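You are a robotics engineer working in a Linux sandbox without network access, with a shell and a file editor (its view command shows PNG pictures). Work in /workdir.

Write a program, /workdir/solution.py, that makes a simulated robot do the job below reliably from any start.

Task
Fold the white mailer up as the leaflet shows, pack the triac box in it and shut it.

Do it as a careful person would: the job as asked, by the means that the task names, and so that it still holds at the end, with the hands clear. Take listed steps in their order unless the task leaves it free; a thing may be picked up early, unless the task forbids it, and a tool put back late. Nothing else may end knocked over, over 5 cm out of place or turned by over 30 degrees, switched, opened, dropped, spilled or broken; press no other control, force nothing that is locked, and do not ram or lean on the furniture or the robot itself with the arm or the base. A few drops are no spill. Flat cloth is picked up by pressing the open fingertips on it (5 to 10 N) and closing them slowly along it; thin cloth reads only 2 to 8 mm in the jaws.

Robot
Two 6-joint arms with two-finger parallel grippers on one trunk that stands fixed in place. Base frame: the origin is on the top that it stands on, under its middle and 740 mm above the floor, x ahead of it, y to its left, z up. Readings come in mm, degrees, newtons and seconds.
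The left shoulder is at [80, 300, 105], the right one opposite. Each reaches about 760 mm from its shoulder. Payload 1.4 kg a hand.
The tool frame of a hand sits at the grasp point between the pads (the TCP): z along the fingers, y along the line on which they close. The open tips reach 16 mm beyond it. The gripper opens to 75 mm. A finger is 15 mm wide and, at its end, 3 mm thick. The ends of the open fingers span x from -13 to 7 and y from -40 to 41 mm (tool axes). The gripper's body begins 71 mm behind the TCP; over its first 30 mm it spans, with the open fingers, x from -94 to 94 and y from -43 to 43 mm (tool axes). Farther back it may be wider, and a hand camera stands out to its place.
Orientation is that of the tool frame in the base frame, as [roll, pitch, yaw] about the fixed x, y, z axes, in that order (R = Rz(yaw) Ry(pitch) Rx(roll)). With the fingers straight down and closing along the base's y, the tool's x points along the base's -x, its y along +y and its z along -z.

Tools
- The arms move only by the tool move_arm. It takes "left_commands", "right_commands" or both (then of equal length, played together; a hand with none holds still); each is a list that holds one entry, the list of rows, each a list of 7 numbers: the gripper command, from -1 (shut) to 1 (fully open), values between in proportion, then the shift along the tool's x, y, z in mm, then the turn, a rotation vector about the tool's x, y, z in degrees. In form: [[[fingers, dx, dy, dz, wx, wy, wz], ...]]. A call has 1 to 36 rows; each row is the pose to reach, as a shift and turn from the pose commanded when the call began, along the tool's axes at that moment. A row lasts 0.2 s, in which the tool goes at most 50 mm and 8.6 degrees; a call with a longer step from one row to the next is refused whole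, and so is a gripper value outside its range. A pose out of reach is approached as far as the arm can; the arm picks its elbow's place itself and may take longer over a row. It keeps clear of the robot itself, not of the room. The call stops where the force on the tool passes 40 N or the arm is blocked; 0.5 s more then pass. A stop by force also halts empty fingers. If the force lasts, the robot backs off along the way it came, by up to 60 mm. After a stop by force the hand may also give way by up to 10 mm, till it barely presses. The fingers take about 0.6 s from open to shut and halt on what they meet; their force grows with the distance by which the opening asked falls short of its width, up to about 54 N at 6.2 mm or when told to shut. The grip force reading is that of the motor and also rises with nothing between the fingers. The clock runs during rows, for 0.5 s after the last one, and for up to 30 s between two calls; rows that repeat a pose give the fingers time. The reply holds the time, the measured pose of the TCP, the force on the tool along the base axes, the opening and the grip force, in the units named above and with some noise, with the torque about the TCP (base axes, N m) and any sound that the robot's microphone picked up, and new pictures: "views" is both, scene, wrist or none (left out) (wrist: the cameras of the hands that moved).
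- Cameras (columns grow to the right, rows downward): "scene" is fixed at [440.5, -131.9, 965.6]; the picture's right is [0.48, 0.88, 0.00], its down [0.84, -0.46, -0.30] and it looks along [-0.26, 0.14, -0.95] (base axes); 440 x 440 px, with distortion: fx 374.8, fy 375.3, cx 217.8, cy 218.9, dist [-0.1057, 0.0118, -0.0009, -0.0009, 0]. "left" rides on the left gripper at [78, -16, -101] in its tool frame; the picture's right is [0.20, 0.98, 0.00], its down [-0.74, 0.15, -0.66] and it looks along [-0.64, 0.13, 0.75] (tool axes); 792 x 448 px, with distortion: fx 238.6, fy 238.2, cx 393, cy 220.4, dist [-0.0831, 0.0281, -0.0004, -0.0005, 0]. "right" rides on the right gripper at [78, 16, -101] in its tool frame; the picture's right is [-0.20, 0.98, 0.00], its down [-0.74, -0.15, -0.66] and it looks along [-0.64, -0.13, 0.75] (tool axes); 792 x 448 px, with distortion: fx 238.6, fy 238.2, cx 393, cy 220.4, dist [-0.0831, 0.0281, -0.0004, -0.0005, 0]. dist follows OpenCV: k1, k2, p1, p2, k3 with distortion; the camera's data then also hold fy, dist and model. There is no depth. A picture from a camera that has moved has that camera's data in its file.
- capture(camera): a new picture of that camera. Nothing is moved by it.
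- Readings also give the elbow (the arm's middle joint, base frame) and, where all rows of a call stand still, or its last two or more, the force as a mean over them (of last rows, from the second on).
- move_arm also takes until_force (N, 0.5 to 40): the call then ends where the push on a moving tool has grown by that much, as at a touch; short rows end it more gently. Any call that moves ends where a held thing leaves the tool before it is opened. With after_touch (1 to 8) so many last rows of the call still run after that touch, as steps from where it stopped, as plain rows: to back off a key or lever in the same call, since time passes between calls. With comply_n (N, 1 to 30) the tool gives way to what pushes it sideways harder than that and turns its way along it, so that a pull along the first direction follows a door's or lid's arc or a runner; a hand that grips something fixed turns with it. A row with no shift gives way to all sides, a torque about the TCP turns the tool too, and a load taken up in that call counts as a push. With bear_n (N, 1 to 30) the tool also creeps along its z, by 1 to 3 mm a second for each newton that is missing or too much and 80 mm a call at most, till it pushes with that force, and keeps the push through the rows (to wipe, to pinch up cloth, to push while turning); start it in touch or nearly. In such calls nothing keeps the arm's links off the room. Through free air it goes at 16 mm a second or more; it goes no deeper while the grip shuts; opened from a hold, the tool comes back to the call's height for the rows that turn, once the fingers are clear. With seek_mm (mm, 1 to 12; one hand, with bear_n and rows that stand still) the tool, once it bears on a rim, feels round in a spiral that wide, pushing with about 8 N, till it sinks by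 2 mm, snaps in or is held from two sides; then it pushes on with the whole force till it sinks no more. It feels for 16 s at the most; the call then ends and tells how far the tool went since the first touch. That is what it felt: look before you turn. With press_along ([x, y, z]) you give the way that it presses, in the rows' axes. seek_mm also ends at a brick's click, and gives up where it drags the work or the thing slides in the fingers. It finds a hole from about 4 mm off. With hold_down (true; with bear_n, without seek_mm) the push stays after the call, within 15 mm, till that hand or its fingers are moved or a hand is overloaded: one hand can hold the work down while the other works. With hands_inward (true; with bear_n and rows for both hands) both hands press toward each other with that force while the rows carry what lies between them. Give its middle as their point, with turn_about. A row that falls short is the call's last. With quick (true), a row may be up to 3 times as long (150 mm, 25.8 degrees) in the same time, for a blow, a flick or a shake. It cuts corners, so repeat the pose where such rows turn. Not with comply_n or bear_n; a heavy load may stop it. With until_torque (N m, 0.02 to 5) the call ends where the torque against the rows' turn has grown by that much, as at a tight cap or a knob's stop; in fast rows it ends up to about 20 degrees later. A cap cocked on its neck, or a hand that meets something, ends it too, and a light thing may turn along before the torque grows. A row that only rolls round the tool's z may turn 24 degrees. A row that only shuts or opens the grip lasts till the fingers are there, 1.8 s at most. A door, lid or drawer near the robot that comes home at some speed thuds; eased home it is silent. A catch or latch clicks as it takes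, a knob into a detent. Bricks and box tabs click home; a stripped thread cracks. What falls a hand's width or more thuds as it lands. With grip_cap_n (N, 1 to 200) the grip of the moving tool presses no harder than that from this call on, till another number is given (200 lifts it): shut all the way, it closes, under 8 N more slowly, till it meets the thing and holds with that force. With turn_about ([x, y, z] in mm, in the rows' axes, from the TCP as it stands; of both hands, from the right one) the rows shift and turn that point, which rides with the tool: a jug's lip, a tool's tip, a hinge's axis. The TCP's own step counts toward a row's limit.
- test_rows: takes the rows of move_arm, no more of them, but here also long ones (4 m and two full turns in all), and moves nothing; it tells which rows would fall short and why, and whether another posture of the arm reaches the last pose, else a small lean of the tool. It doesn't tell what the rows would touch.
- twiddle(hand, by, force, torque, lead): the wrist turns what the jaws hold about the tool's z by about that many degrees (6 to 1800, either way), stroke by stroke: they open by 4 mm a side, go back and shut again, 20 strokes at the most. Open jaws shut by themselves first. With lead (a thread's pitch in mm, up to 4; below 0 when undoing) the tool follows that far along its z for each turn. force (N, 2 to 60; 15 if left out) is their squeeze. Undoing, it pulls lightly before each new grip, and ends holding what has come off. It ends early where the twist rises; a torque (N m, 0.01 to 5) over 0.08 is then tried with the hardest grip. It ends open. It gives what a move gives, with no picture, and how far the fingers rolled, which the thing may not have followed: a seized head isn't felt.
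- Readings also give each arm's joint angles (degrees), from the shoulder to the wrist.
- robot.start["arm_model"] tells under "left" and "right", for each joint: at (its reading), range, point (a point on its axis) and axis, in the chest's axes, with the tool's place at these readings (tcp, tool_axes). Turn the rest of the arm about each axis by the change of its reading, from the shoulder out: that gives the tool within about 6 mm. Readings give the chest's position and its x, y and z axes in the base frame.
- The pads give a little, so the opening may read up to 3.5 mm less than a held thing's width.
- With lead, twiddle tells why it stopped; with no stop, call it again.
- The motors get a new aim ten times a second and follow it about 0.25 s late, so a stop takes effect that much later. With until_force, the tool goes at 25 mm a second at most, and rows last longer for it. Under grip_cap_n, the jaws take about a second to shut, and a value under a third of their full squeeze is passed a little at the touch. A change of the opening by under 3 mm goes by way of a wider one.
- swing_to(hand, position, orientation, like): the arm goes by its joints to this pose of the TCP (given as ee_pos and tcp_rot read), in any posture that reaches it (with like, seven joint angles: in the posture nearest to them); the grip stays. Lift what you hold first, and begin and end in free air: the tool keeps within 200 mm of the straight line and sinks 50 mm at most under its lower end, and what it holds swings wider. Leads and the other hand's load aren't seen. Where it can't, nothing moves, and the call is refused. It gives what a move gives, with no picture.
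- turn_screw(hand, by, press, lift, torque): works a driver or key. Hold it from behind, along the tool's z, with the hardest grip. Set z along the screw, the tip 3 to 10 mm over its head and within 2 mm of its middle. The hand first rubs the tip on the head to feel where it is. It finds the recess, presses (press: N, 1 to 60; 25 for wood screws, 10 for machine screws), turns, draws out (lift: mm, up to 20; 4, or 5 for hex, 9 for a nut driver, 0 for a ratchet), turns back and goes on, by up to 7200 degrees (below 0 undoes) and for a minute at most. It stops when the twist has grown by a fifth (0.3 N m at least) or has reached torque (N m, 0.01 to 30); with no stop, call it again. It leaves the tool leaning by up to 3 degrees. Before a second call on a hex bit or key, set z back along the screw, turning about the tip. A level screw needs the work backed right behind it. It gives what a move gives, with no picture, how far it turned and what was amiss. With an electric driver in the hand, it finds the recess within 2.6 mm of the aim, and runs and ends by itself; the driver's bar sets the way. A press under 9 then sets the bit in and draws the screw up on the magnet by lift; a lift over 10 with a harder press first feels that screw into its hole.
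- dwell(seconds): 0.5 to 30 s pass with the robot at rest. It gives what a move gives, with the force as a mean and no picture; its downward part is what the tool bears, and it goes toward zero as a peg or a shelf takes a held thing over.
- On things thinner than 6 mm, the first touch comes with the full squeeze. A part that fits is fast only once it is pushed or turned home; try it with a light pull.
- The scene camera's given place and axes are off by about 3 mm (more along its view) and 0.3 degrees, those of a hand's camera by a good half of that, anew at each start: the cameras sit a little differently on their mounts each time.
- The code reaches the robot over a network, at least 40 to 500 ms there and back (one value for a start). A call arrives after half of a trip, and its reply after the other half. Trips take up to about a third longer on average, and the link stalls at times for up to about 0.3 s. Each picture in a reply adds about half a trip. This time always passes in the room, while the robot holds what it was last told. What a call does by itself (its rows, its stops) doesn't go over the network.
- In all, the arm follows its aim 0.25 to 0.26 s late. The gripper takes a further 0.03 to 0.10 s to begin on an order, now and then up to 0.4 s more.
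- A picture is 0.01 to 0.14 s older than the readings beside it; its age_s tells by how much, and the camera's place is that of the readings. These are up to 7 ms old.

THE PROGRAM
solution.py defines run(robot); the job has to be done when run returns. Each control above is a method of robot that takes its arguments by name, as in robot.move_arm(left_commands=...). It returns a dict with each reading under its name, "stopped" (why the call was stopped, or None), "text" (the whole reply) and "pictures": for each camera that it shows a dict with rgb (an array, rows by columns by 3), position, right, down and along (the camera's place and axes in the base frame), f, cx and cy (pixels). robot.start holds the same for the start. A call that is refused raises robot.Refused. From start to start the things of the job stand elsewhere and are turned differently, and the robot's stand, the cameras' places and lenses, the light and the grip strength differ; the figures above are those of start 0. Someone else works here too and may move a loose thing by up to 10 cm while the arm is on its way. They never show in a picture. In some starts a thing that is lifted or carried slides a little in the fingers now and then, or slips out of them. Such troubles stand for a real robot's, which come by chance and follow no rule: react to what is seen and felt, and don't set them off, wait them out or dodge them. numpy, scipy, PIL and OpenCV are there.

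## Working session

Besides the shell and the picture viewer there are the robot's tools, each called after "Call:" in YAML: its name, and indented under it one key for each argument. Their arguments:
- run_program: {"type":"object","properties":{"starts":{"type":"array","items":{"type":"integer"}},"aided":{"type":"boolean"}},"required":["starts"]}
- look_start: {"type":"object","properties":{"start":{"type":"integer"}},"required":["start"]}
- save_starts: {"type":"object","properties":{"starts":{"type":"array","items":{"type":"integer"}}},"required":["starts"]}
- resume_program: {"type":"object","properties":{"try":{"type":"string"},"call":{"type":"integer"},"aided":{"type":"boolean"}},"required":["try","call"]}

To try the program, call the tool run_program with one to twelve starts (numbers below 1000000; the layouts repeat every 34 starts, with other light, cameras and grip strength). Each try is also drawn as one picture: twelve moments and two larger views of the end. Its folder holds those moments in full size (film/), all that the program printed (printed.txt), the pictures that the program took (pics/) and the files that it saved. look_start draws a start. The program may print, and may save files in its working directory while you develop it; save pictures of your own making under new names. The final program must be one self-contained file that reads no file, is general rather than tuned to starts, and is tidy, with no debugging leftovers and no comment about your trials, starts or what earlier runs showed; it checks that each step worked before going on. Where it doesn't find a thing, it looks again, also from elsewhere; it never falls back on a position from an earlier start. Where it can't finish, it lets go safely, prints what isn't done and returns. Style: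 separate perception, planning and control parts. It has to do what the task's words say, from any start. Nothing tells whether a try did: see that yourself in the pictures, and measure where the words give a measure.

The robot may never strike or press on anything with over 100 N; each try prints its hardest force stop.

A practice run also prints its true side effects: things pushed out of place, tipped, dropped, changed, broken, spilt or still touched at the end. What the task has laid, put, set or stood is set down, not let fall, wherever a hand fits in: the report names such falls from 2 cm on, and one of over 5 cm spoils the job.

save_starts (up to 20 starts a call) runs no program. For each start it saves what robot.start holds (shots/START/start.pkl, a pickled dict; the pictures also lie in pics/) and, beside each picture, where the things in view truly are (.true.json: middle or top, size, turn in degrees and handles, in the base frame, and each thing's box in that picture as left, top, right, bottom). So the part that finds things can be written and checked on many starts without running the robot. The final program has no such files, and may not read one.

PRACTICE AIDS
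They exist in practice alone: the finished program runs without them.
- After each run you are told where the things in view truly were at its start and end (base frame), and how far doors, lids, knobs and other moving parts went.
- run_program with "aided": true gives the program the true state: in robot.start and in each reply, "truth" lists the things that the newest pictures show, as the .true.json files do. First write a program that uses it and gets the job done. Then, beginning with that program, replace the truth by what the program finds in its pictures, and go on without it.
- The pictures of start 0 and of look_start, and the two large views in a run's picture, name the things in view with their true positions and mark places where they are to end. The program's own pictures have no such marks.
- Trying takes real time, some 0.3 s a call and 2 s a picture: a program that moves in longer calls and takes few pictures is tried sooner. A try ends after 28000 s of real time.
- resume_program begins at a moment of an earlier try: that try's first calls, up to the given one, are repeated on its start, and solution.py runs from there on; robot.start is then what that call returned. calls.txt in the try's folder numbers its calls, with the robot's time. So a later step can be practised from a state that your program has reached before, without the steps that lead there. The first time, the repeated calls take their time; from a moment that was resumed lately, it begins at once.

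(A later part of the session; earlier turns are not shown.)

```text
truly, at the start (base frame, mm): white mailer middle [163.0, -56.0, 2.0], turned 61.0 degrees; triac box middle [251.0, 311.0, 14.0], turned -96.0 degrees; white mailer inside top [159.0, -54.0, 3.0], turned 61.0 degrees; white mailer left front ear middle [176.0, -186.0, 2.0], turned to -0.0 degrees (shut 90.0, open 0.0); white mailer right inner wall middle [243.0, 90.0, 2.0], turned to 0.0 degrees (shut 90.0, open 0.0); white mailer front wall middle [228.0, -92.0, 2.0], turned to 0.0 degrees (shut 90.0, open 0.0); white mailer right wall top middle [230.0, 66.0, 2.0], turned to 0.0 degrees (shut 90.0, open 0.0); white mailer right outer wall middle [217.0, 42.0, 2.0], turned to -0.0 degrees (shut 90.0, open 0.0); white mailer right front ear middle [279.0, 2.0, 2.0], turned to -0.0 degrees (shut 90.0, open 0.0); white mailer left outer wall middle [108.0, -154.0, 2.0], turned to -0.0 degrees (shut 90.0, open 0.0); white mailer left wall top middle [95.0, -178.0, 2.0], turned to -0.0 degrees (shut 90.0, open 0.0); white mailer left inner wall middle [82.0, -202.0, 2.0], turned to 0.0 degrees (shut 90.0, open 0.0); white mailer right back ear middle [150.0, 74.0, 2.0], turned to 0.0 degrees (shut 90.0, open 0.0); white mailer right lid wing middle [77.0, 99.0, 2.0], turned to 0.0 degrees (shut 90.0, open 0.0); white mailer left back ear middle [46.0, -114.0, 2.0], turned to 0.0 degrees (shut 90.0, open 0.0); white mailer back wall middle [96.0, -19.0, 2.0], turned to -0.0 degrees (shut 90.0, open 0.0)
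truly, at the end (base frame, mm): white mailer middle [260.0, 35.0, 2.0], turned -86.0 degrees; triac box middle [251.0, 41.0, 17.0], turned -87.0 degrees; white mailer inside top [264.0, 35.0, 3.0], turned -86.0 degrees; white mailer left wall top middle [254.0, 120.0, 49.0], turned to 93.7 degrees (shut 90.0, open 0.0); white mailer left outer wall middle [254.0, 123.0, 26.0], turned to 89.4 degrees (shut 90.0, open 0.0); white mailer left inner wall middle [254.0, 116.0, 26.0], turned to 85.5 degrees (shut 90.0, open 0.0); white mailer left lid wing middle [255.0, 108.0, 31.0], turned to 101.1 degrees (shut 90.0, open 0.0); white mailer right wall top middle [266.0, -50.0, 50.0], turned to 77.6 degrees (shut 90.0, open 0.0); white mailer right back ear middle [295.0, -48.0, 24.0], turned to 89.5 degrees (shut 90.0, open 0.0); white mailer right outer wall middle [266.0, -54.0, 26.0], turned to 89.5 degrees (shut 90.0, open 0.0); white mailer right inner wall middle [266.0, -47.0, 28.0], turned to 101.4 degrees (shut 90.0, open 0.0); white mailer right lid wing middle [265.0, -39.0, 31.0], turned to 100.9 degrees (shut 90.0, open 0.0); white mailer back wall middle [311.0, 38.0, 26.0], turned to 91.6 degrees (shut 90.0, open 0.0); white mailer lid middle [260.0, 35.0, 47.0], turned to 90.9 degrees (shut 90.0, open 0.0); white mailer tuck flap middle [211.0, 31.0, 25.0], turned to 88.5 degrees (shut 90.0, open 0.0); white mailer front wall middle [207.0, 31.0, 25.0], turned to 85.1 degrees (shut 90.0, open 0.0)
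truly, parts that move: white mailer left front ear turns from 90 (shut) to 0 (open) degrees: -0 at the start, -50 to 155.3 on the way, 89.5 at the end; white mailer right inner wall turns from 90 (shut) to 0 (open) degrees: 0 at the start, 0 to 111.4 on the way, 101.4 at the end; white mailer front wall turns from 90 (shut) to 0 (open) degrees: 0 at the start, 0 to 153.3 on the way, 85.1 at the end; white mailer right wall top turns from 90 (shut) to 0 (open) degrees: 0 at the start, 0 to 98.7 on the way, 77.6 at the end; white mailer right outer wall turns from 90 (shut) to 0 (open) degrees: -0 at the start, -0 to 90.6 on the way, 89.5 at the end; white mailer right front ear turns from 90 (shut) to 0 (open) degrees: -0 at the start, -54.6 to 151.5 on the way, 89.4 at the end; white mailer left outer wall turns from 90 (shut) to 0 (open) degrees: -0 at the start, -0.1 to 90.6 on the way, 89.4 at the end; white mailer left wall top turns from 90 (shut) to 0 (open) degrees: -0 at the start, -0 to 98.5 on the way, 93.7 at the end
The mailer is folded, packed and shut.

start 191: the program ran to its end; ended at 1052 s after 439 calls; force stops 0; side effects: none; picture: runs/068_start191/film.png
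truly, at the start (base frame, mm): white mailer middle [150.0, -69.0, 2.0], turned 121.0 degrees; triac box middle [184.0, 211.0, 14.0], turned 126.0 degrees; white mailer inside top [147.0, -71.0, 3.0], turned 121.0 degrees; white mailer left inner wall middle [236.0, -211.0, 2.0], turned to 0.0 degrees (shut 90.0, open 0.0); white mailer left wall top middle [222.0, -188.0, 2.0], turned to -0.0 degrees (shut 90.0, open 0.0); white mailer left front ear middle [269.0, -122.0, 2.0], turned to -0.0 degrees (shut 90.0, open 0.0); white mailer left outer wall middle [208.0, -165.0, 2.0], turned to -0.0 degrees (shut 90.0, open 0.0); white mailer left back ear middle [142.0, -199.0, 2.0], turned to 0.0 degrees (shut 90.0, open 0.0); white mailer front wall middle [215.0, -30.0, 2.0], turned to 0.0 degrees (shut 90.0, open 0.0); white mailer left lid wing middle [70.0, -227.0, 2.0], turned to 0.0 degrees (shut 90.0, open 0.0); white mailer back wall middle [85.0, -108.0, 2.0], turned to -0.0 degrees (shut 90.0, open 0.0); white mailer right outer wall middle [92.0, 28.0, 2.0], turned to -0.0 degrees (shut 90.0, open 0.0); white mailer lid middle [22.0, -146.0, 2.0], turned to -0.0 degrees (shut 90.0, open 0.0)
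truly, at the end (base frame, mm): white mailer middle [251.0, 40.0, 2.0], turned -87.0 degrees; triac box middle [241.0, 40.0, 17.0], turned 92.0 degrees; white mailer inside top [255.0, 40.0, 3.0], turned -87.0 degrees; white mailer left wall top middle [247.0, 125.0, 50.0], turned to 81.3 degrees (shut 90.0, open 0.0); white mailer left outer wall middle [247.0, 128.0, 26.0], turned to 89.5 degrees (shut 90.0, open 0.0); white mailer left inner wall middle [247.0, 121.0, 27.0], turned to 97.7 degrees (shut 90.0, open 0.0); white mailer left lid wing middle [247.0, 113.0, 30.0], turned to 101.0 degrees (shut 90.0, open 0.0); white mailer right wall top middle [256.0, -46.0, 50.0], turned to 79.7 degrees (shut 90.0, open 0.0); white mailer right back ear middle [285.0, -44.0, 24.0], turned to 89.5 degrees (shut 90.0, open 0.0); white mailer right outer wall middle [256.0, -49.0, 26.0], turned to 89.5 degrees (shut 90.0, open 0.0); white mailer right inner wall middle [256.0, -42.0, 28.0], turned to 99.3 degrees (shut 90.0, open 0.0); white mailer back wall middle [302.0, 42.0, 26.0], turned to 91.6 degrees (shut 90.0, open 0.0); white mailer lid middle [252.0, 40.0, 47.0], turned to 91.0 degrees (shut 90.0, open 0.0); white mailer right lid wing middle [255.0, -34.0, 30.0], turned to 100.9 degrees (shut 90.0, open 0.0); white mailer tuck flap middle [202.0, 37.0, 24.0], turned to 88.5 degrees (shut 90.0, open 0.0); white mailer front wall middle [199.0, 37.0, 25.0], turned to 88.8 degrees (shut 90.0, open 0.0)
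truly, parts that move: white mailer left inner wall turns from 90 (shut) to 0 (open) degrees: 0 at the start, 0 to 114.1 on the way, 97.7 at the end; white mailer left wall top turns from 90 (shut) to 0 (open) degrees: -0 at the start, -0 to 98.4 on the way, 81.3 at the end; white mailer left front ear turns from 90 (shut) to 0 (open) degrees: -0 at the start, -23.5 to 156.6 on the way, 89.4 at the end; white mailer left outer wall turns from 90 (shut) to 0 (open) degrees: -0 at the start, -0.2 to 90.6 on the way, 89.5 at the end; white mailer left back ear turns from 90 (shut) to 0 (open) degrees: 0 at the start, -29.8 to 149.3 on the way, 89.4 at the end; white mailer front wall turns from 90 (shut) to 0 (open) degrees: 0 at the start, 0 to 144.5 on the way, 88.8 at the end; white mailer left lid wing turns from 90 (shut) to 0 (open) degrees: 0 at the start, 0 to 172 on the way, 101 at the end; white mailer back wall turns from 90 (shut) to 0 (open) degrees: -0 at the start, -0.1 to 148.6 on the way, 91.6 at the end
The mailer is folded, packed and shut.

start 192: the program ran to its end; ended at 986 s after 420 calls; force stops 0; side effects: none; picture: runs/068_start192/film.png
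truly, at the start (base frame, mm): white mailer middle [212.0, -150.0, 2.0], turned 83.0 degrees; triac box middle [294.0, 259.0, 14.0], turned 34.0 degrees; white mailer inside top [208.0, -149.0, 3.0], turned 83.0 degrees; white mailer left front ear middle [271.0, -265.0, 2.0], turned to -0.0 degrees (shut 90.0, open 0.0); white mailer front wall middle [286.0, -159.0, 2.0], turned to 0.0 degrees (shut 90.0, open 0.0); white mailer left outer wall middle [197.0, -261.0, 2.0], turned to -0.0 degrees (shut 90.0, open 0.0); white mailer left wall top middle [194.0, -288.0, 2.0], turned to -0.0 degrees (shut 90.0, open 0.0); white mailer left inner wall middle [190.0, -315.0, 2.0], turned to 0.0 degrees (shut 90.0, open 0.0); white mailer right front ear middle [299.0, -53.0, 2.0], turned to -0.0 degrees (shut 90.0, open 0.0); white mailer left back ear middle [124.0, -246.0, 2.0], turned to 0.0 degrees (shut 90.0, open 0.0); white mailer back wall middle [137.0, -140.0, 2.0], turned to -0.0 degrees (shut 90.0, open 0.0); white mailer right outer wall middle [226.0, -38.0, 2.0], turned to -0.0 degrees (shut 90.0, open 0.0); white mailer right inner wall middle [233.0, 15.0, 2.0], turned to 0.0 degrees (shut 90.0, open 0.0); white mailer right wall top middle [230.0, -11.0, 2.0], turned to 0.0 degrees (shut 90.0, open 0.0); white mailer left lid wing middle [50.0, -223.0, 2.0], turned to 0.0 degrees (shut 90.0, open 0.0); white mailer right back ear middle [152.0, -34.0, 2.0], turned to 0.0 degrees (shut 90.0, open 0.0)
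truly, at the end (base frame, mm): white mailer middle [248.0, 32.0, 2.0], turned -89.0 degrees; triac box middle [237.0, 39.0, 17.0], turned -89.0 degrees; white mailer inside top [252.0, 32.0, 3.0], turned -89.0 degrees; white mailer left wall top middle [245.0, 117.0, 50.0], turned to 86.3 degrees (shut 90.0, open 0.0); white mailer left outer wall middle [245.0, 120.0, 26.0], turned to 89.4 degrees (shut 90.0, open 0.0); white mailer left lid wing middle [246.0, 105.0, 30.0], turned to 101.0 degrees (shut 90.0, open 0.0); white mailer right wall top middle [250.0, -54.0, 50.0], turned to 80.6 degrees (shut 90.0, open 0.0); white mailer right back ear middle [279.0, -53.0, 24.0], turned to 89.4 degrees (shut 90.0, open 0.0); white mailer right outer wall middle [250.0, -57.0, 26.0], turned to 89.5 degrees (shut 90.0, open 0.0); white mailer right inner wall middle [250.0, -50.0, 27.0], turned to 98.5 degrees (shut 90.0, open 0.0); white mailer back wall middle [298.0, 33.0, 26.0], turned to 91.6 degrees (shut 90.0, open 0.0); white mailer right lid wing middle [249.0, -42.0, 30.0], turned to 100.8 degrees (shut 90.0, open 0.0); white mailer lid middle [248.0, 32.0, 47.0], turned to 91.0 degrees (shut 90.0, open 0.0); white mailer tuck flap middle [199.0, 30.0, 24.0], turned to 88.5 degrees (shut 90.0, open 0.0); white mailer front wall middle [196.0, 30.0, 25.0], turned to 88.8 degrees (shut 90.0, open 0.0)
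truly, parts that move: white mailer left front ear turns from 90 (shut) to 0 (open) degrees: -0 at the start, -49.1 to 155.3 on the way, 89.4 at the end; white mailer front wall turns from 90 (shut) to 0 (open) degrees: 0 at the start, 0 to 153 on the way, 88.8 at the end; white mailer left outer wall turns from 90 (shut) to 0 (open) degrees: -0 at the start, -0.1 to 90.6 on the way, 89.4 at the end; white mailer left wall top turns from 90 (shut) to 0 (open) degrees: -0 at the start, -0 to 98.7 on the way, 86.3 at the end; white mailer left inner wall turns from 90 (shut) to 0 (open) degrees: 0 at the start, 0 to 110.2 on the way, 92.8 at the end; white mailer right front ear turns from 90 (shut) to 0 (open) degrees: -0 at the start, -53.4 to 152.3 on the way, 89.4 at the end; white mailer left back ear turns from 90 (shut) to 0 (open) degrees: 0 at the start, -31.2 to 148.7 on the way, 89.4 at the end; white mailer back wall turns from 90 (shut) to 0 (open) degrees: -0 at the start, -0 to 149 on the way, 91.6 at the end
The mailer is folded, packed and shut.

start 193: the program ran to its end; ended at 1013 s after 446 calls; force stops 0; side effects: none; picture: runs/068_start193/film.png
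truly, at the start (base frame, mm): white mailer middle [207.0, -138.0, 2.0], turned 116.0 degrees; white mailer inside top [204.0, -140.0, 3.0], turned 116.0 degrees; white mailer left inner wall middle [280.0, -287.0, 2.0], turned to 0.0 degrees (shut 90.0, open 0.0); white mailer left front ear middle [321.0, -202.0, 2.0], turned to -0.0 degrees (shut 90.0, open 0.0); white mailer left wall top middle [268.0, -264.0, 2.0], turned to -0.0 degrees (shut 90.0, open 0.0); white mailer left outer wall middle [256.0, -239.0, 2.0], turned to -0.0 degrees (shut 90.0, open 0.0); white mailer left back ear middle [187.0, -266.0, 2.0], turned to 0.0 degrees (shut 90.0, open 0.0); white mailer front wall middle [275.0, -105.0, 2.0], turned to 0.0 degrees (shut 90.0, open 0.0); white mailer left lid wing middle [113.0, -288.0, 2.0], turned to 0.0 degrees (shut 90.0, open 0.0); white mailer back wall middle [139.0, -171.0, 2.0], turned to -0.0 degrees (shut 90.0, open 0.0); white mailer right front ear middle [227.0, -9.0, 2.0], turned to -0.0 degrees (shut 90.0, open 0.0); white mailer lid middle [73.0, -203.0, 2.0], turned to -0.0 degrees (shut 90.0, open 0.0); white mailer right outer wall middle [158.0, -37.0, 2.0], turned to -0.0 degrees (shut 90.0, open 0.0); white mailer right wall top middle [146.0, -12.0, 2.0], turned to 0.0 degrees (shut 90.0, open 0.0); white mailer right inner wall middle [134.0, 12.0, 2.0], turned to 0.0 degrees (shut 90.0, open 0.0); white mailer tuck flap middle [10.0, -234.0, 2.0], turned to 0.0 degrees (shut 90.0, open 0.0)
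truly, at the end (base frame, mm): white mailer middle [241.0, 33.0, 2.0], turned -88.0 degrees; triac box middle [233.0, 33.0, 17.0], turned 91.0 degrees; white mailer inside top [245.0, 33.0, 3.0], turned -88.0 degrees; white mailer left wall top middle [238.0, 118.0, 49.0], turned to 94.6 degrees (shut 90.0, open 0.0); white mailer left outer wall middle [238.0, 122.0, 26.0], turned to 89.4 degrees (shut 90.0, open 0.0); white mailer left lid wing middle [238.0, 107.0, 31.0], turned to 101.0 degrees (shut 90.0, open 0.0); white mailer right wall top middle [243.0, -52.0, 50.0], turned to 83.9 degrees (shut 90.0, open 0.0); white mailer right back ear middle [272.0, -51.0, 24.0], turned to 89.4 degrees (shut 90.0, open 0.0); white mailer right outer wall middle [243.0, -55.0, 26.0], turned to 89.4 degrees (shut 90.0, open 0.0); white mailer right inner wall middle [243.0, -48.0, 27.0], turned to 95.2 degrees (shut 90.0, open 0.0); white mailer back wall middle [292.0, 35.0, 26.0], turned to 91.6 degrees (shut 90.0, open 0.0); white mailer lid middle [241.0, 33.0, 47.0], turned to 90.9 degrees (shut 90.0, open 0.0); white mailer right lid wing middle [243.0, -41.0, 31.0], turned to 100.7 degrees (shut 90.0, open 0.0); white mailer tuck flap middle [192.0, 32.0, 25.0], turned to 88.4 degrees (shut 90.0, open 0.0); white mailer front wall middle [187.0, 32.0, 25.0], turned to 85.1 degrees (shut 90.0, open 0.0)
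truly, parts that move: white mailer left inner wall turns from 90 (shut) to 0 (open) degrees: 0 at the start, 0 to 112.9 on the way, 84.5 at the end; white mailer left front ear turns from 90 (shut) to 0 (open) degrees: -0 at the start, -49 to 154.2 on the way, 89.4 at the end; white mailer left wall top turns from 90 (shut) to 0 (open) degrees: -0 at the start, -0 to 98.8 on the way, 94.6 at the end; white mailer left outer wall turns from 90 (shut) to 0 (open) degrees: -0 at the start, -0.3 to 90.6 on the way, 89.4 at the end; white mailer left back ear turns from 90 (shut) to 0 (open) degrees: 0 at the start, -72.8 to 146 on the way, 89.4 at the end; white mailer front wall turns from 90 (shut) to 0 (open) degrees: 0 at the start, 0 to 152.6 on the way, 85.1 at the end; white mailer left lid wing turns from 90 (shut) to 0 (open) degrees: 0 at the start, 0 to 172 on the way, 101 at the end; white mailer back wall turns from 90 (shut) to 0 (open) degrees: -0 at the start, -0.1 to 160.7 on the way, 91.6 at the end
The mailer is folded, packed and shut.
```

```bash
cd /workdir; cat runs/068_start184/printed.txt; grep -n "left the tool" -B6 -A14 runs/068_start184/calls.txt | cut -c1-220 | head -50; ls runs/068_start184/ runs/068_start184/pics | head -20; cat o | head -50
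```

```text
Setback at 'pack the triac box': stopped in row 11 (left hand): the held thing left the tool; the commanded pose is now the measured one
The mailer is folded, packed and shut.
runs/068_start184/:
calls.txt
film
film.png
pics
printed.txt
solution.py

runs/068_start184/pics:
000_left.json
000_left.png
000_right.json
000_right.png
000_scene.json
000_scene.png
001_scene.json
001_scene.png
002_scene.json
002_scene.png
005_right.json
#!/usr/bin/env python
"""o [run] [suffix] [steps in full, e.g. 3,4 | last] [steps with looks]"""
import sys,glob,re,time
a=sys.argv[1:]+['']*4
run=int(a[0]) if a[0].strip('-') else max(int(d.split('/')[-1].split('_')[0]) for d in glob.glob('/workdir/runs/*_*'))
print(time.strftime('%H:%M'))
for d in sorted(glob.glob('/workdir/runs/%03d_*%s'%(run,a[1].strip('-')))):
    print('==',d.split('/')[-1]);L=open(d+'/out.txt').read().split('\n');step=-1
    last=max([int(l.split()[0]) for l in L if re.match(r'\d+ ',l)] or [0])
    full=[last] if a[2]=='last' else [int(x) for x in a[2].split(',') if x.strip('-')];looks=full+[int(x) for x in a[3].split(',') if x]
    line=''
    for l in L:
        if re.match(r'\d+ ',l):
            step=int(l.split()[0]);m=re.match(r'\d+ .* (#\d+) (\d\d:\d\d)(.*)',l)
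            if line: print(line)
            line='%d%s%s'%(step,m[1],m[3]);state={}
            if step in looks: print(line);line=''
            continue
        if l.startswith('   '):
            if step in full: print(re.sub(r'^ +(\w{4})\w*',r' \1',l))
            elif step>=0:
                ch=re.search(r' w\d+( .*)',l)
                if ch and step not in looks:
                    for t in re.findall(r' (@\S+ t\d+|[A-Za-z]+-?\d+)',ch[1]):
                        k=re.match(r'@|[A-Za-z]+',t)[0];line=re.sub(r' %s'%(r'@\S+ t\d+' if k=='@' else k+r'-?\d+(?= |$)'),'',line)+' '+t
        elif l.startswith(' #'):
            if step in looks: print(l.rstrip('| '))
            elif ' NO ' in l and step>0: line+=' NO'+l.split()[0]
            elif re.search(r' d(\d\d+)',l) and step>0: line+=' (%s%s)'%(l.split()[0],re.search(r' d\d+',l)[0])
            if step not in looks and '|' in l:
                for t in re.findall(r' (@\S+ t\d+|[A-Za-z]+-?\d+)',l.split('|')[1]):
                    k=re.match(r'@|[A-Za-z]+',t)[0];line=re.sub(r' %s'%(r'@\S+ t\d+' if k=='@' else k+r'-?\d+(?= |$)'),'',line)+' '+t
        elif l.startswith('  !') and step not in looks: line+=' '+re.sub(r'\(1 is at the shoulder\)|hand ','',l.strip())[:70 if 'stopped' in l else 26]
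        elif l.startswith(' edge'): line+=l
        elif l.strip():
            if line: print(line);line=''
            print(re.sub(r'(Not done: [^;]*).*',r'\1',l))
    if line: print(line)
    p=open(d+'/printed.txt').read() if glob.glob(d+'/printed.txt') else ''
    if 'Traceback' in p: print(p[-500:])
```

View /workdir/runs/068_start184/film.png

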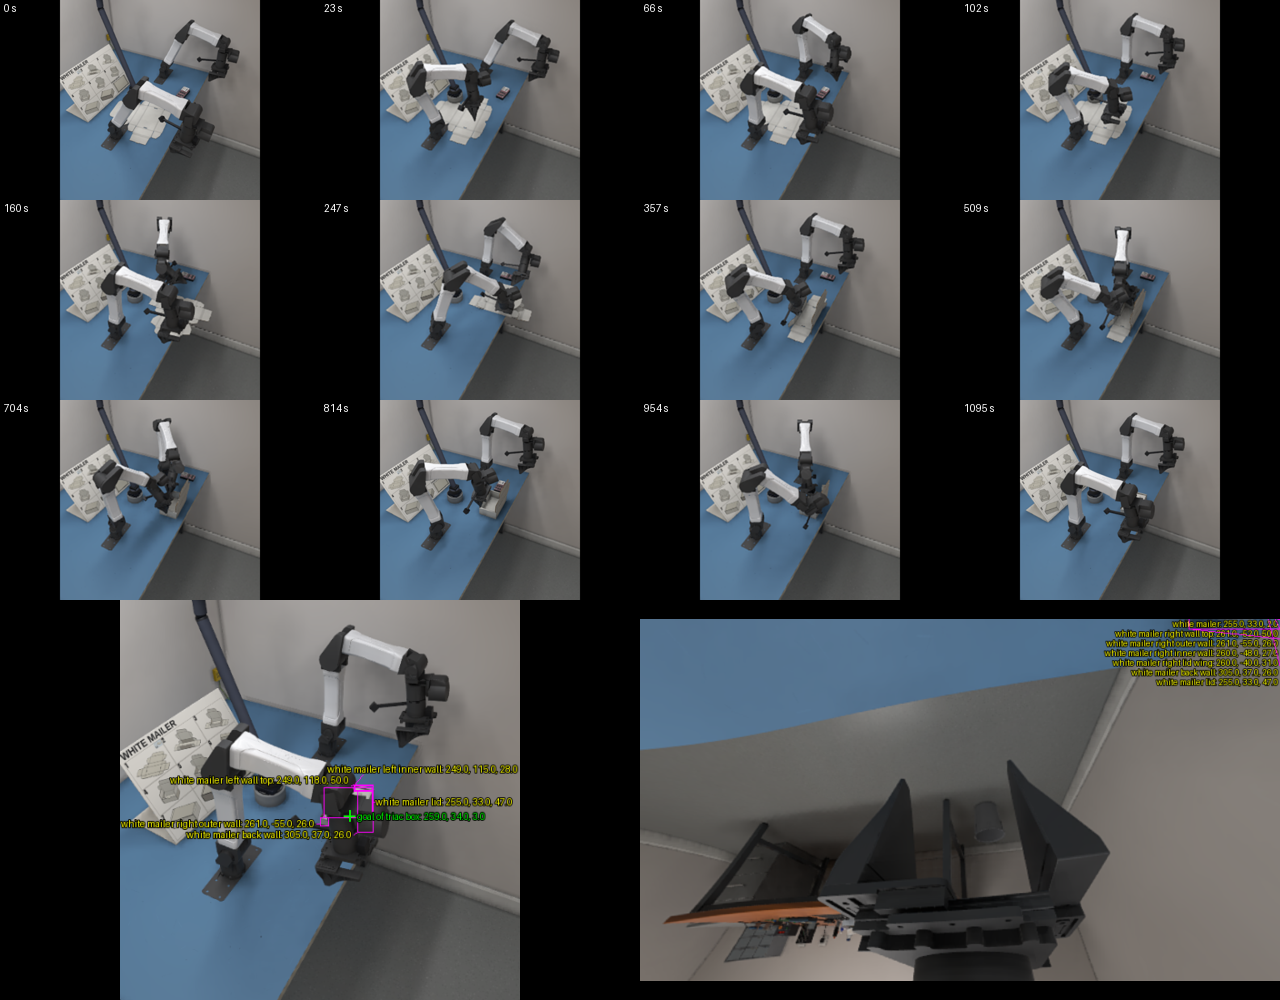

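```bash
cd /workdir; head -3 runs/068_start184/calls.txt | cut -c1-200; awk '{print}' runs/068_start184/calls.txt | sed -n '318,385p' | cut -c1-130; grep -n "def pack" -A75 src/p5_job.py | head -130
```

```text
1 0.1 s capture
2 0.3 s capture
3 5.8 s move_arm
318 750.4 s move_arm
319 753.4 s move_arm
320 759.7 s move_arm
321 762.4 s move_arm
322 763.2 s move_arm
323 764.9 s move_arm
324 766.3 s move_arm
325 770.6 s move_arm
326 771.4 s swing_to
327 773.9 s move_arm
328 774.7 s move_arm
329 776.1 s move_arm
330 777.4 s move_arm
331 778.2 s swing_to
332 780.5 s move_arm
333 780.6 s capture
334 783.2 s move_arm
335 791.6 s move_arm
336 792.6 s move_arm
337 792.7 s capture
338 800.9 s move_arm
339 802.0 s move_arm
340 806.2 s move_arm
341 806.4 s capture
342 808.8 s move_arm
343 811.2 s move_arm
344 814.3 s move_arm
345 814.4 s capture
346 819.0 s move_arm
347 822.1 s move_arm
348 824.4 s move_arm
349 824.5 s capture
350 827.3 s move_arm
351 827.4 s capture
352 829.5 s move_arm
353 830.8 s move_arm
354 834.8 s move_arm
355 837.8 s move_arm
356 837.9 s capture
357 840.1 s move_arm
358 843.2 s move_arm
359 851.0 s move_arm
360 852.0 s move_arm
361 856.1 s move_arm
362 858.1 s move_arm
363 859.5 s move_arm
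364 862.6 s move_arm
365 865.4 s move_arm
366 867.8 s move_arm
367 868.0 s capture
368 872.4 s move_arm
369 872.5 s capture
370 875.0 s move_arm
371 877.4 s move_arm
372 881.2 s move_arm
373 883.6 s move_arm
374 883.8 s capture
375 885.5 s move_arm
376 887.4 s move_arm
377 888.8 s move_arm
378 890.4 s move_arm
379 892.1 s move_arm
380 893.4 s move_arm
381 895.0 s move_arm
382 900.7 s dwell
383 902.4 s move_arm
384 903.8 s move_arm
385 906.9 s move_arm
636:    def pack(self):
637-        if self.holder:
638-            self.release()
639-        self.bring_to(RIGHT, 25, 10)
640-        if self.triac is None and not self.feel_triac():
641-            self.find_triac()
642-        if self.triac is not None:
643-            self.put_triac_in()
644-
645-    def feel_triac(self):
646-        """Tells whether the triac box lies in the mailer."""
647-        self.steady(RIGHT, along(22, 22))
648-        height = self.tip(RIGHT)[2]
649-        self.unsteady(RIGHT, along(22, 22))
650-        return abs(height - CARD - TRIAC_SIZE[2]) < 10
651-
652-    def put_triac_in(self):
653-        for side in SIDES:
654-            self.rest(side)
655-
656-        def routes(side):
657-            yaw = self.tracker.place()[2] + 90 - 90 * side
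658-            beside = [(*apply(self.frame(), (x * side, y, 0))[:2], yaw) for x, y in ((235, -30), (200, -30))]
659-            return [[(*self.parking_spot(side), 180), *beside]]
660-
661-        side, grasp, places = self.pick_triac(routes, (0, 8, 15, 30))
662-        self.triac = None
663-        self.arms.move(side, triac_way(side, places, grasp), carrying=True)
664-        self.check_triac_held(side)
665-        way_in = [triac_key(grasp, place) for place in ((200, -30, 18), (185, -28, 84), (0, -20, 84), (0, -8, 58))]
666-        seated = triac_key(grasp, (0, -3, 12))
667-        self.go(side, *way_in, carrying=True)
668-        self.go(side, seated._replace(force=-3 * Z), step=12, hold=2, carrying=True)
669-        self.check_triac_held(side)
670-        off = self.tip(side) - seated.place
671-        if np.linalg.norm(off[:2]) > 12 or off[2] > 18:
672-            for key in (*way_in[::-1], moved(way_in[0], -10 * Z)):
673-                self.go(side, key, hold=2, carrying=True)
674-            raise Setback("the triac box does not go in")
675-        self.go(side, seated._replace(width=61), hold=3, grip_cap_n=200)
676-        self.go(side, *way_in[:1:-1], Key(seated.turn, (130, -25, 90)))
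677-        self.tracker.loosen(2, 1, 1)
678-
679-    # ---- Wings, flap and lid
680-
681-    def steady(self, side, turn):
682-        """Keep the mailer in place by pressing on the triac box in it."""
683-        self.stand_by(side)
684-        self.go(side, OVER_THE_BOX, Key(turn, ON_THE_TRIAC + 9 * Z), step=25)
685-        self.go(side, Key(turn, ON_THE_TRIAC, -16 * Z), step=12, hold=1)
686-
687-    def unsteady(self, side, turn):
688-        self.go(side, Key(turn, ON_THE_TRIAC + 5 * Z), OVER_THE_BOX, STAND_BY, step=25)
689-
690-    def get_ready(self, side):
691-        self.stand_by(side)
692-        self.bring_to(RIGHT, 25, 10)
693-
694-    def bend_wing(self, side):
695-        self.get_ready(side)
696-        first = max(self.angle("wing", side) - 12, 0)
697-        self.steady(-side, along(22, 22))
698-        self.approach(side, moved(wing_key(self.angles(side), first, gap=12), (40, 0, 0)))
699-        angles = self.angles(side)
700-        self.go(side, wing_key(angles, first, gap=12), wing_key(angles, first, gap=3), step=15)
701-        self.expect(side, "wing", 98, 25)
702-        for pair, force in (((10, 25), 3.6), ((40, 55), 4.4), ((70, 85), 4.4), ((100, 115), 4.4)):
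703-            if pair[0] > first:
704-                self.go(side, *(wing_key(angles, angle, force) for angle in pair), step=10, hold=1)
705-        self.go(side, wing_key(angles, 130, 3.5, 36), wing_key(angles, 145, 2, 26, radius=24), step=10, hold=1)
706-        self.go(side, wing_key(angles, 175, 0, 8, radius=24)._replace(width=0), hold=4, grip_cap_n=15)
707-        self.arms.wait(5)
708-        if self.arms.width(side) > CARD:
709-            self.expect(side, "wing", 101, 1.5)
710-        back = [wing_key(angles, angle, 0, width, gap, radius)
711-                for angle, width, gap, radius in ((150, 26, 0, 24), (125, 34, 0, 19), (90, 40, 3, 15))]
```

```bash
cd /workdir; for r in 060 061 062 063 064 065; do ./o $r - - 2>/dev/null | grep -E "^==|^(4|6|8|9|12|13)#" | sed -E 's/ @\S+ t[0-9]+//' | cut -c1-110; done | head -120
```

```text
== 060_start65
== 060_start99
== 061_start31
== 061_start65
== 062_start133
== 062_start31
== 063_start31
== 063_start65
== 064_start31
== 064_start65
== 065_start31
4#118  B76 F92 lfe-28 rfe-30
6#206  ro2 F91 lo90 B86 lfe90 lbe90 !#232 heard: click lt83 li98
8#292  ro89 rfe90 !#315 heard: click rt82 ri99
9#322 
12#391  L-4 T61
13#412  B92 F89 L91 T88 lt88 li91 lbe89
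== 065_start65
4#126  B76 F92 lfe-27 rfe-29
6#215  ro2 B86 F91 lw1 lo91 lfe90 lbe90 !#241 heard: click lt82 li99
8#300  ro90 rfe90 rbe90 !#324 heard: click rt84 ri97
9#331 
12#402  L-3 T60
13#423  B92 F89 L91 T88 lt88 li91 lbe89
```

```bash
cd /workdir; grep -l "" runs/*/out.txt | wc -l; for r in 050 051 052 053 054 055 056 057 058 059; do ./o $r - - 2>/dev/null | awk '/^==/{printf "\n%s ",$2} /^[0-9]+#/{s=$1; sub(/#.*/,"",s); for(i=2;i<=NF;i++) if($i ~ /^F[0-9]+$/) printf " %s:%s",s,$i}' ; done; echo; grep -n "def shut_lid" -A75 src/p5_job.py
```

```text
119

050_start13  4:F89 6:F90 9:F88
050_start22  4:F92 5:F90 6:F91 7:F89 13:F85
050_start27  4:F88 5:F90 6:F90 13:F83
050_start33  4:F89 5:F90 6:F91 9:F89
050_start37  3:F2 4:F86 5:F89 6:F90
050_start4  4:F87 5:F89 6:F90 13:F89
050_start6  4:F88 5:F90 6:F91 9:F86
050_start9  4:F88 5:F89 6:F90 13:F83
051_start34 
051_start35  4:F91 5:F89 6:F90 8:F90 9:F88
051_start36  4:F88 5:F91 6:F91 9:F89 13:F86
051_start42  3:F2 4:F90 6:F90 13:F83
051_start44  4:F91 5:F90 6:F90 9:F88
051_start46  4:F89 5:F91 6:F91 9:F87
051_start49  4:F89 6:F90 9:F88
051_start54 
051_start55  4:F85 5:F90 6:F90
051_start59  4:F88 5:F90 6:F90
051_start60  3:F2 4:F84 5:F90 6:F90
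051_start62  4:F92 5:F90 6:F91 9:F87
052_start45 
053_start45 
054_start34  4:F6
054_start35  4:F90 6:F90 10:F89 13:F86
054_start45  2:F20
054_start46 
054_start49  4:F86 5:F90 6:F90 13:F83
054_start52  4:F89 5:F90 6:F90 8:F92 9:F85 10:F82
054_start54  4:F91 5:F89 6:F90 11:F89 13:F85
054_start55  4:F85 5:F89 6:F90
054_start57  4:F87 5:F89 6:F90 9:F84
054_start59  4:F89 6:F90 13:F87
054_start60  3:F2 4:F85 5:F90 6:F90
054_start62 
055_start34  4:F86 5:F89
055_start45  4:F87 5:F89 6:F89
055_start60  4:F86 5:F90 6:F91 9:F89
055_start62  4:F92 5:F91 6:F90 9:F87
055_start73  4:F87 5:F89 6:F90
055_start75  4:F89 5:F90 6:F90 13:F85
055_start82  4:F89 5:F91 6:F91 9:F89
055_start84  4:F89 5:F91 6:F90 10:F89 13:F85
055_start85  4:F88 5:F90 6:F90 12:F89 13:F83
055_start87  4:F89 5:F91 6:F90 12:F89 13:F83
055_start92  4:F92 5:F90 6:F91 13:F89
055_start97  4:F89 5:F90 6:F90 9:F84
056_start64  4:F89 5:F91 6:F90 13:F86
056_start66  4:F91 5:F90 6:F91
056_start68  4:F87 5:F89 6:F90 13:F84
056_start69  4:F86 5:F89 6:F90
056_start70  4:F89 5:F91 6:F90 13:F89
056_start71  4:F90 6:F90 9:F88
056_start72  4:F88 5:F89 6:F91 13:F89
056_start74  4:F89 5:F91 6:F90 9:F89 13:F83
056_start76  4:F89 6:F90
056_start77  4:F85 5:F90 6:F90
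056_start78  4:F92 5:F89 6:F90 13:F86
056_start79  4:F88 5:F90 6:F90 9:F87
057_start114 
058_start31 
059_start31 
059_start65 
745:    def shut_lid(self):
746-        if self.measure(RIGHT, "lid") < 79:
747-            self.bring_lid_down()
748-            self.check(RIGHT, "lid", 79, 100)
749-        for side in SIDES:
750-            self.rest(side)
751-
752-    def bring_lid_down(self):
753-        self.get_ready(RIGHT)
754-        self.press_side_wall(LEFT)
755-        self.go(RIGHT, Key(along(45, 30), (110, 0, 200), width=TUCK_WIDTH))
756-        self.go(RIGHT, moved(tuck_key(self.angles(RIGHT), gap=12), (60, 0, 15)), hold=2)
757-        self.look(RIGHT)
758-        self.tuck(self.angles(RIGHT))
759-        self.press_lid()
760-        self.go(RIGHT, Key(along(40), (150, -20, 130)))
761-        self.leave_side_wall(LEFT)
762-        self.tracker.loosen(3, 2, 2)
763-        self.stand_by(RIGHT, None)
764-
765-    def tuck(self, start):
766-        """Bring the lid down with the flap bent under, so that it passes inside the front wall."""
767-        self.go(RIGHT, tuck_key(start, gap=12), hold=1)
768-        self.go(RIGHT, tuck_key({"back": BACK_STOP, "lid": start["lid"] + 5, "flap": start["flap"] + 5}, 40, 100),
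769-                step=8, hold=1)
770-        self.expect(RIGHT, "back", 90, 2)
771-        self.expect(RIGHT, "flap", 72, 8)
772-        trim = np.zeros(2)
773-        for lid, flap in TUCK_WAY:
774-            if lid > start["lid"] + 5:
775-                key = tuck_key({"back": BACK_STOP, "lid": lid, "flap": flap}, 40 + 1.2 * (flap - 61), 130, trim=trim)
776-                self.expect(RIGHT, "lid", 0.8 * lid, 20)
777-                self.go(RIGHT, key, step=10, hold=1)
778-                off = about_lid_axis(self.tip(RIGHT, key.tip)) - about_lid_axis(key.place)
779-                if off[1] < -24:
780-                    raise Setback("the lid does not come down")
781-                trim = np.clip(trim + off * (0.25, -0.15), -2, (7, 2))
782-
783-    def press_lid(self):
784-        """Let the flap go and press the lid home."""
785-        self.go(RIGHT, lid_key(74, 25, TUCK_WIDTH, 2.5), lid_key(76, 8, TUCK_WIDTH + 4, 2.5), lid_key(78, 0, 44, 3),
786-                step=8, turn=5, hold=1)
787-        self.go(RIGHT, lid_key(84, 0, 44, 4), lid_key(88, 0, 44, 7), step=8, hold=1)
788-        home = lid_key(88, 0, 44, 13)
789-        self.go(RIGHT, home, step=8, hold=1)
790-        if self.tip(RIGHT, home.tip)[2] > home.place[2] + 10:
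791-            raise Setback("the lid does not go home")
792-        self.arms.wait(10)
793-        self.expect(RIGHT, "lid", 88, 16)
794-        self.expect(RIGHT, "flap", 82, 8)
795-        self.go(RIGHT, lid_key(88, 0, 44, 0), moved(lid_key(88, 0, 44, 0), 30 * Z), step=10)
796-
797-
798-def run(robot):
799-    Job(robot).run()
```

```bash
cd /workdir; ls runs/068_start184/pics/*.png | awk -F/ '{print $NF}' | tr '\n' ' ' | tail -c 900
```

```text
_right.png 178_right.png 180_left.png 182_right.png 188_left.png 191_left.png 198_left.png 200_left.png 203_left.png 210_left.png 212_left.png 215_left.png 221_left.png 223_left.png 227_left.png 233_left.png 258_left.png 261_left.png 263_left.png 268_right.png 270_left.png 279_left.png 281_right.png 283_left.png 288_right.png 291_right.png 299_right.png 301_right.png 305_right.png 313_right.png 315_right.png 318_right.png 324_right.png 349_right.png 351_right.png 357_left.png 363_left.png 379_left.png 384_right.png 388_right.png 392_scene.png 396_left.png 398_left.png 403_left.png 415_left.png 417_right.png 422_left.png 435_right.png 437_left.png 439_left.png 441_right.png 443_left.png 448_right.png 461_left.png 463_right.png 465_right.png 468_right.png 471_right.png 473_left.png 478_right.png 488_left.png 491_right.png 493_right.png 495_left.png 497_left.png 503_right.png 526_right.png 
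```

```bash
cd /workdir; cat dev/harness.py; grep -n "^def lid_key" -A22 src/p3_planning.py; grep -n "^def tuck_key" -A28 src/p3_planning.py; grep -n "TUCK_W\|BACK_STOP" src/p3_planning.py; grep -n "^class Key" -A22 src/p3_planning.py; grep -n "^def along" -A8 src/p3_planning.py; grep -n "^def about_lid_axis" -A8 src/p3_planning.py
```

```text
"""Dev only: logs, records and checkpoints round the solution's classes."""
import sys,os,glob,pickle,time,inspect,traceback
import numpy as np
NAME={'floor':'M','front':'F','back':'B','lid':'L','flap':'T'}
for s in ('left','right'):
    for n,k in (('front ear','fe'),('back ear','be'),('outer wall','o'),('wall top','t'),('inner wall','i'),('wing','w')): NAME[s+' '+n]=s[0]+k
TRUE={'front':'front wall','back':'back wall','flap':'tuck flap','left wing':'left lid wing','right wing':'right lid wing'}
def truth_of(r,old=None):
    T={t['name']:t for t in r.get('truth',[])};out=dict(old or {});out['fresh']=set()
    for n in NAME:
        t=T.get('white mailer '+TRUE.get(n,n))
        if t: out[n]=t['now'];out['fresh'].add(n)
    m=T.get('white mailer')
    if m:
        A=[(0,0)];B=[m['centre'][:2]] if m['size'][2]<5 else [];A=A[:len(B)]
        for k,p in (('front wall',(0,-51.5)),('back wall',(0,51.5)),('left outer wall',(-88.1,0)),('right outer wall',(88.1,0))):
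            if 'white mailer '+k in T: A.append(p);B.append(T['white mailer '+k]['pivot'][:2])
        if not A: A=[(0,0)];B=[m['centre'][:2]]
        A=np.array(A,float);B=np.array(B,float);a=A-A.mean(0);b=B-B.mean(0);y0=np.radians(m['yaw'])
        y=np.arctan2((a[:,0]*b[:,1]-a[:,1]*b[:,0]).sum()+1e4*np.sin(y0),(a*b).sum()+1e4*np.cos(y0));c,s=np.cos(y),np.sin(y)
        out['place']=np.r_[B.mean(0)-np.array([[c,-s],[s,c]])@A.mean(0),np.degrees(y)];out['tilt']=m['tilt'];out['fresh'].add('place')
    if 'triac box' in T: out['triac']=T['triac box'];out['fresh'].add('triac')
    return out
def signature(r): return [r['clock'],*r['left_ee_pos'],*r['right_ee_pos']]
def ints(v): return ','.join(str(int(round(x))) for x in v)
def keep_fit(S):
    T=S.Tracker
    if not hasattr(T,'plain_alignment'):
        T.plain_alignment=T.best_alignment
        def f(self,view):
            r=T.plain_alignment(self,view);self.fit=r[2];return r
        T.best_alignment=f
def install(S,robot,resume=None,stop=None,verbose=range(20),quiet=()):
    out=open('out.txt','w',buffering=1);st=dict(n=0,truth={},ops=[],step='',seen={},depth=0,pics=0)
    def say(*a): print(*a,file=out)
    S.print=say;keep_fit(S)
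    class R:
        Refused=robot.Refused;start=robot.start
        def __getattr__(s,k):
            def f(**kw):
                r=getattr(robot,k)(**kw);st['n']+=1;st['truth']=truth_of(r,st['truth']);st['sig']=signature(r) if 'left_ee_pos' in r else st.get('sig')
                open('replies.txt','a').write('#%d %s %s %s\n'%(st['n'],st['step'],k,r.get('text','')))
                for l in r.get('text','').split('\n'):
                    if 'out of reach' in l or l.startswith('heard') or l.startswith('stopped') or 'leant' in l: say('  !#%d'%st['n'],l.replace('approached as far as the arm can','')[:150])
                return r
            return f
    job=S.Job(R());first=0;st['truth']=truth_of(robot.start)
    if not resume and robot.start['clock']>1:
        best=None
        for f in glob.glob('/workdir/runs/*/ck??.pkl'):
            d=pickle.load(open(f,'rb'))
            if 'sig' in d:
                e=np.abs(np.subtract(d['sig'],signature(robot.start))).sum()
                if best is None or e<best[0]: best=e,f
        say('resumed',best[1].split('/')[-2],round(best[0],1));resume=best[1]
    if resume:
        f=resume if isinstance(resume,str) else glob.glob('/workdir/runs/%03d_*%s'%(resume[0],resume[2] if len(resume)>2 else ''))[0]+'/ck%02d.pkl'%resume[1]
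        d=pickle.load(open(f,'rb'));first=int(f[-6:-4])
        job.tracker.__dict__.update(d['tracker']);job.arms.__dict__.update(d['arms']);job.__dict__.update(d['job']);st['n']=d['n'];st['truth']=truth_of(robot.start,d['truth'])
    tr=job.tracker;ops=st['ops'];ops.append(('state',pickle.dumps({k:v for k,v in tr.__dict__.items() if k!='fit'})))
    def changes():
        t=st['truth'];s=''
        for n,k in NAME.items():
            if n in t and abs(t[n]-st['seen'].get(n,0))>1.5: s+=' %s%d'%(k,round(t[n]));st['seen'][n]=t[n]
        if 'place' in t and (abs(t['place']-st['seen'].get('place',0)).max()>2.5 or t['tilt']>3): s+=' @%s t%d'%(ints(t['place']),t['tilt']);st['seen']['place']=t['place']
        return s
    def wrap_op(name):
        f=getattr(S.Tracker,name)
        def g(self,*a,**k):
            def rel():
                v=a[0];return S.apply(S.invert(self.mailer())@S.posture(v.camera,v.joints+self.joint_error(v.camera)).tool,S.TIP) if name=='update' and v.camera else 0
            st['depth']+=1;r0=name=='update' and rel()
            try: r=f(self,*a,**k)
            finally: st['depth']-=1
            if st['depth']: return r
            if name=='view':
                ops.append((name,(a[0],{k:v for k,v in a[1].items() if k!='rgb'},*a[2:]),st['n'],dict(st['truth']),st['step']))
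                import cv2;os.makedirs('views',exist_ok=True);cv2.imwrite('views/%03d.png'%st['n'],a[1]['rgb'][:,:,::-1])
            elif name=='update':
                ops.append((name,k.get('search',False),r));t=st['truth'];fit=getattr(self,"fit",(0,0,0));self.fit=(0,0,0)
                s=' #%d %s%s %s %d/%d/%d'%(st['n'],'SRL'[a[0].camera],'?' if k.get('search') else '','ok' if r else 'NO',fit[0],100*fit[1],100*fit[2])
                if a[0].camera and r: s+=' d%d'%np.linalg.norm(rel()-r0)
                if 'place' in t['fresh']: e=self.place()-t['place'];e[2]=S.wrapped(e[2]);s+=' e'+ints(e)
                elif 'place' not in t:
                    s+=' @'+ints(self.place())
                    for n,v in self.angles().items():
                        if abs(v-st['seen'].get(n,0))>3: s+=' %s%d'%(NAME[n],round(v));st['seen'][n]=v
                s+=''.join(' %s%+d'%(NAME[n],round(v-t[n]))+'?'*int(self.spreads()[n]>10) for n,v in self.angles().items() if n in t['fresh'] and abs(v-t[n])>5)
                if not (quiet and st['step'] in quiet) or not r: say(s,'|'+changes())
            else: ops.append((name,a,k))
            return r
        setattr(tr,name,g.__get__(tr))
    for n in ('expect_fold','expect_place','loosen','follow_arm','view','update'): wrap_op(n)
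    move=job.arms.move
    def logged(side,targets,**k):
        try: move(side,targets,**k)
        finally:
            if st['step'] in verbose and targets:
                t=targets[-1];m=np.array([side,1,1]);Fi=S.invert(job.frame());p=S.apply(Fi@job.arms.tool(side),t.tip);r=job.arms.reply
                who=[f.function for f in inspect.stack()[1:4] if f.function not in ('go','<lambda>')][0]
                say('   %s#%d %s %s e%s F%s w%d'%(who[:9],st['n'],'.RL'[side],ints(p*m),ints((p-S.apply(Fi@t.tool,t.tip))*m),ints(m*(Fi[:3,:3]@r[S.HAND[side]+'_force'])),job.arms.width(side))+changes())
    job.arms.move=logged
    see=job.see_triac
    def see_logged(cam,guess,reach,*a):
        ops.append(('triac',guess,reach));r=see(cam,guess,reach,*a);t=st['truth'].get('triac')
        say(' #%d triac'%st['n'],'SRL'[cam],r and ints(job.triac),t and ints([*t['centre'],t['yaw']]));return r
    job.see_triac=see_logged
    fe=job.find_edge
    def fe_logged():
        e=fe();say(' edge',e);return e
    job.find_edge=fe_logged
    steps=job.steps();attempt=job.attempt
    def att(name,step):
        i=[n for n,_ in steps].index(name)
        if i<first: return True
        st['step']=i
        pickle.dump(dict(sig=st.get('sig') or signature(robot.start),n=st['n'],truth=st['truth'],tracker={k:v for k,v in tr.__dict__.items() if not callable(v) and k!='fit'},arms={k:v for k,v in job.arms.__dict__.items() if k in('command','opening','adrift')},
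                         job={k:v for k,v in job.__dict__.items() if k not in('tracker','arms','st') and not callable(v)}),open('ck%02d.pkl'%i,'wb'))
        pickle.dump(ops,open('ops.pkl','wb'))
        if stop is not None and i>stop: return False
        say('%d %s #%d %s'%(i,name,st['n'],time.strftime('%H:%M')),changes())
        return attempt(name,step)
    job.attempt=att;job.log=say;job.st=st
    return job
def run(S,robot,tries=None,**k):
    job=install(S,robot,**k)
    if tries: job.TRIES=tries
    try: job.run()
    except Exception: job.log(traceback.format_exc()[-900:])
    finally:
        pickle.dump(job.st['ops'],open('ops.pkl','wb'));t=job.st['truth'];job.log('end #%d'%job.st['n'],time.strftime('%H:%M'),'err',*[ints(10*job.tracker.mean[job.tracker.OFFSET[s]]) for s in (-1,1)])
487:def lid_key(lid, forward, width, force):
488-    """The rear finger on top of the lid."""
489-    place, shutting = panel_point("lid", {"back": BACK_STOP, "lid": lid}, (TUCK_X, LID_HINGE + 78, 0))
490-    return Key(along(40, forward), place, force * shutting, width, (5, -width / 2, TIP[2]))
469:def tuck_key(angles, flap_moment=0, lid_moment=0, gap=0, trim=(0, 0)):
470-    """The front finger on the flap, bending it under while it brings the lid down; moments in N mm."""
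471-    place, inward = panel_point("flap", angles, (TUCK_X, FLAP_HINGE + TUCK_LEVER, -gap))
472-    _, shutting = panel_point("lid", angles, (0, 0, 0))
473-    depth, push = FLAP_HINGE - LID_HINGE, flap_moment / TUCK_LEVER
474-    rest = lid_moment - push * (depth * cos_sin(angles["flap"])[0] + TUCK_LEVER)
475-    radial = unit((place - LID_AXIS) * (0, 1, 1))
476-    force = push * inward + (rest / 85 * shutting if rest > 0 else rest / depth * np.cross(inward, X))
477-    force += trim[1] * np.cross(X, radial) - trim[0] * radial
478-    return Key(along(40, max(angles["lid"] - 33, -5)), place, force, TUCK_WIDTH, (5, TUCK_WIDTH / 2, TIP[2]))
479-
480-
481-def about_lid_axis(point):
482-    """Distance from the lid's hinge, and the angle forward of the vertical."""
483-    _, y, z = np.subtract(point, LID_AXIS)
484-    return np.array([np.hypot(y, z), np.degrees(np.arctan2(-y, z))])
485-
486-
487-def lid_key(lid, forward, width, force):
488-    """The rear finger on top of the lid."""
489-    place, shutting = panel_point("lid", {"back": BACK_STOP, "lid": lid}, (TUCK_X, LID_HINGE + 78, 0))
490-    return Key(along(40, forward), place, force * shutting, width, (5, -width / 2, TIP[2]))
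462:TUCK_WAY = ((10, 76), (18, 86), (26, 96), (34, 106), (41, 113), (47, 116),
464:TUCK_WIDTH, TUCK_X, TUCK_LEVER = 35, -25, 26
465:BACK_SLACK, BACK_STOP = 83, 91.5  # the back wall has play between these angles once the sides are locked
478:    return Key(along(40, max(angles["lid"] - 33, -5)), place, force, TUCK_WIDTH, (5, TUCK_WIDTH / 2, TIP[2]))
489:    place, shutting = panel_point("lid", {"back": BACK_STOP, "lid": lid}, (TUCK_X, LID_HINGE + 78, 0))
15:def along(out, forward=0):
16-    """Fingers down and closing along y, camera outward; the body leans out and to the front by so much."""
17-    return turned(forward * X) @ turned(out * Y) @ DOWN
18-
19-
20-def across(out, forward=0):
21-    """Fingers down and closing along x, camera to the front; the body leans out and to the front by so much."""
22-    return turned(out * Y) @ turned(forward * X) @ turned(-90 * Z) @ DOWN
23-
481:def about_lid_axis(point):
482-    """Distance from the lid's hinge, and the angle forward of the vertical."""
483-    _, y, z = np.subtract(point, LID_AXIS)
484-    return np.array([np.hypot(y, z), np.degrees(np.arctan2(-y, z))])
485-
486-
487-def lid_key(lid, forward, width, force):
488-    """The rear finger on top of the lid."""
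489-    place, shutting = panel_point("lid", {"back": BACK_STOP, "lid": lid}, (TUCK_X, LID_HINGE + 78, 0))
```

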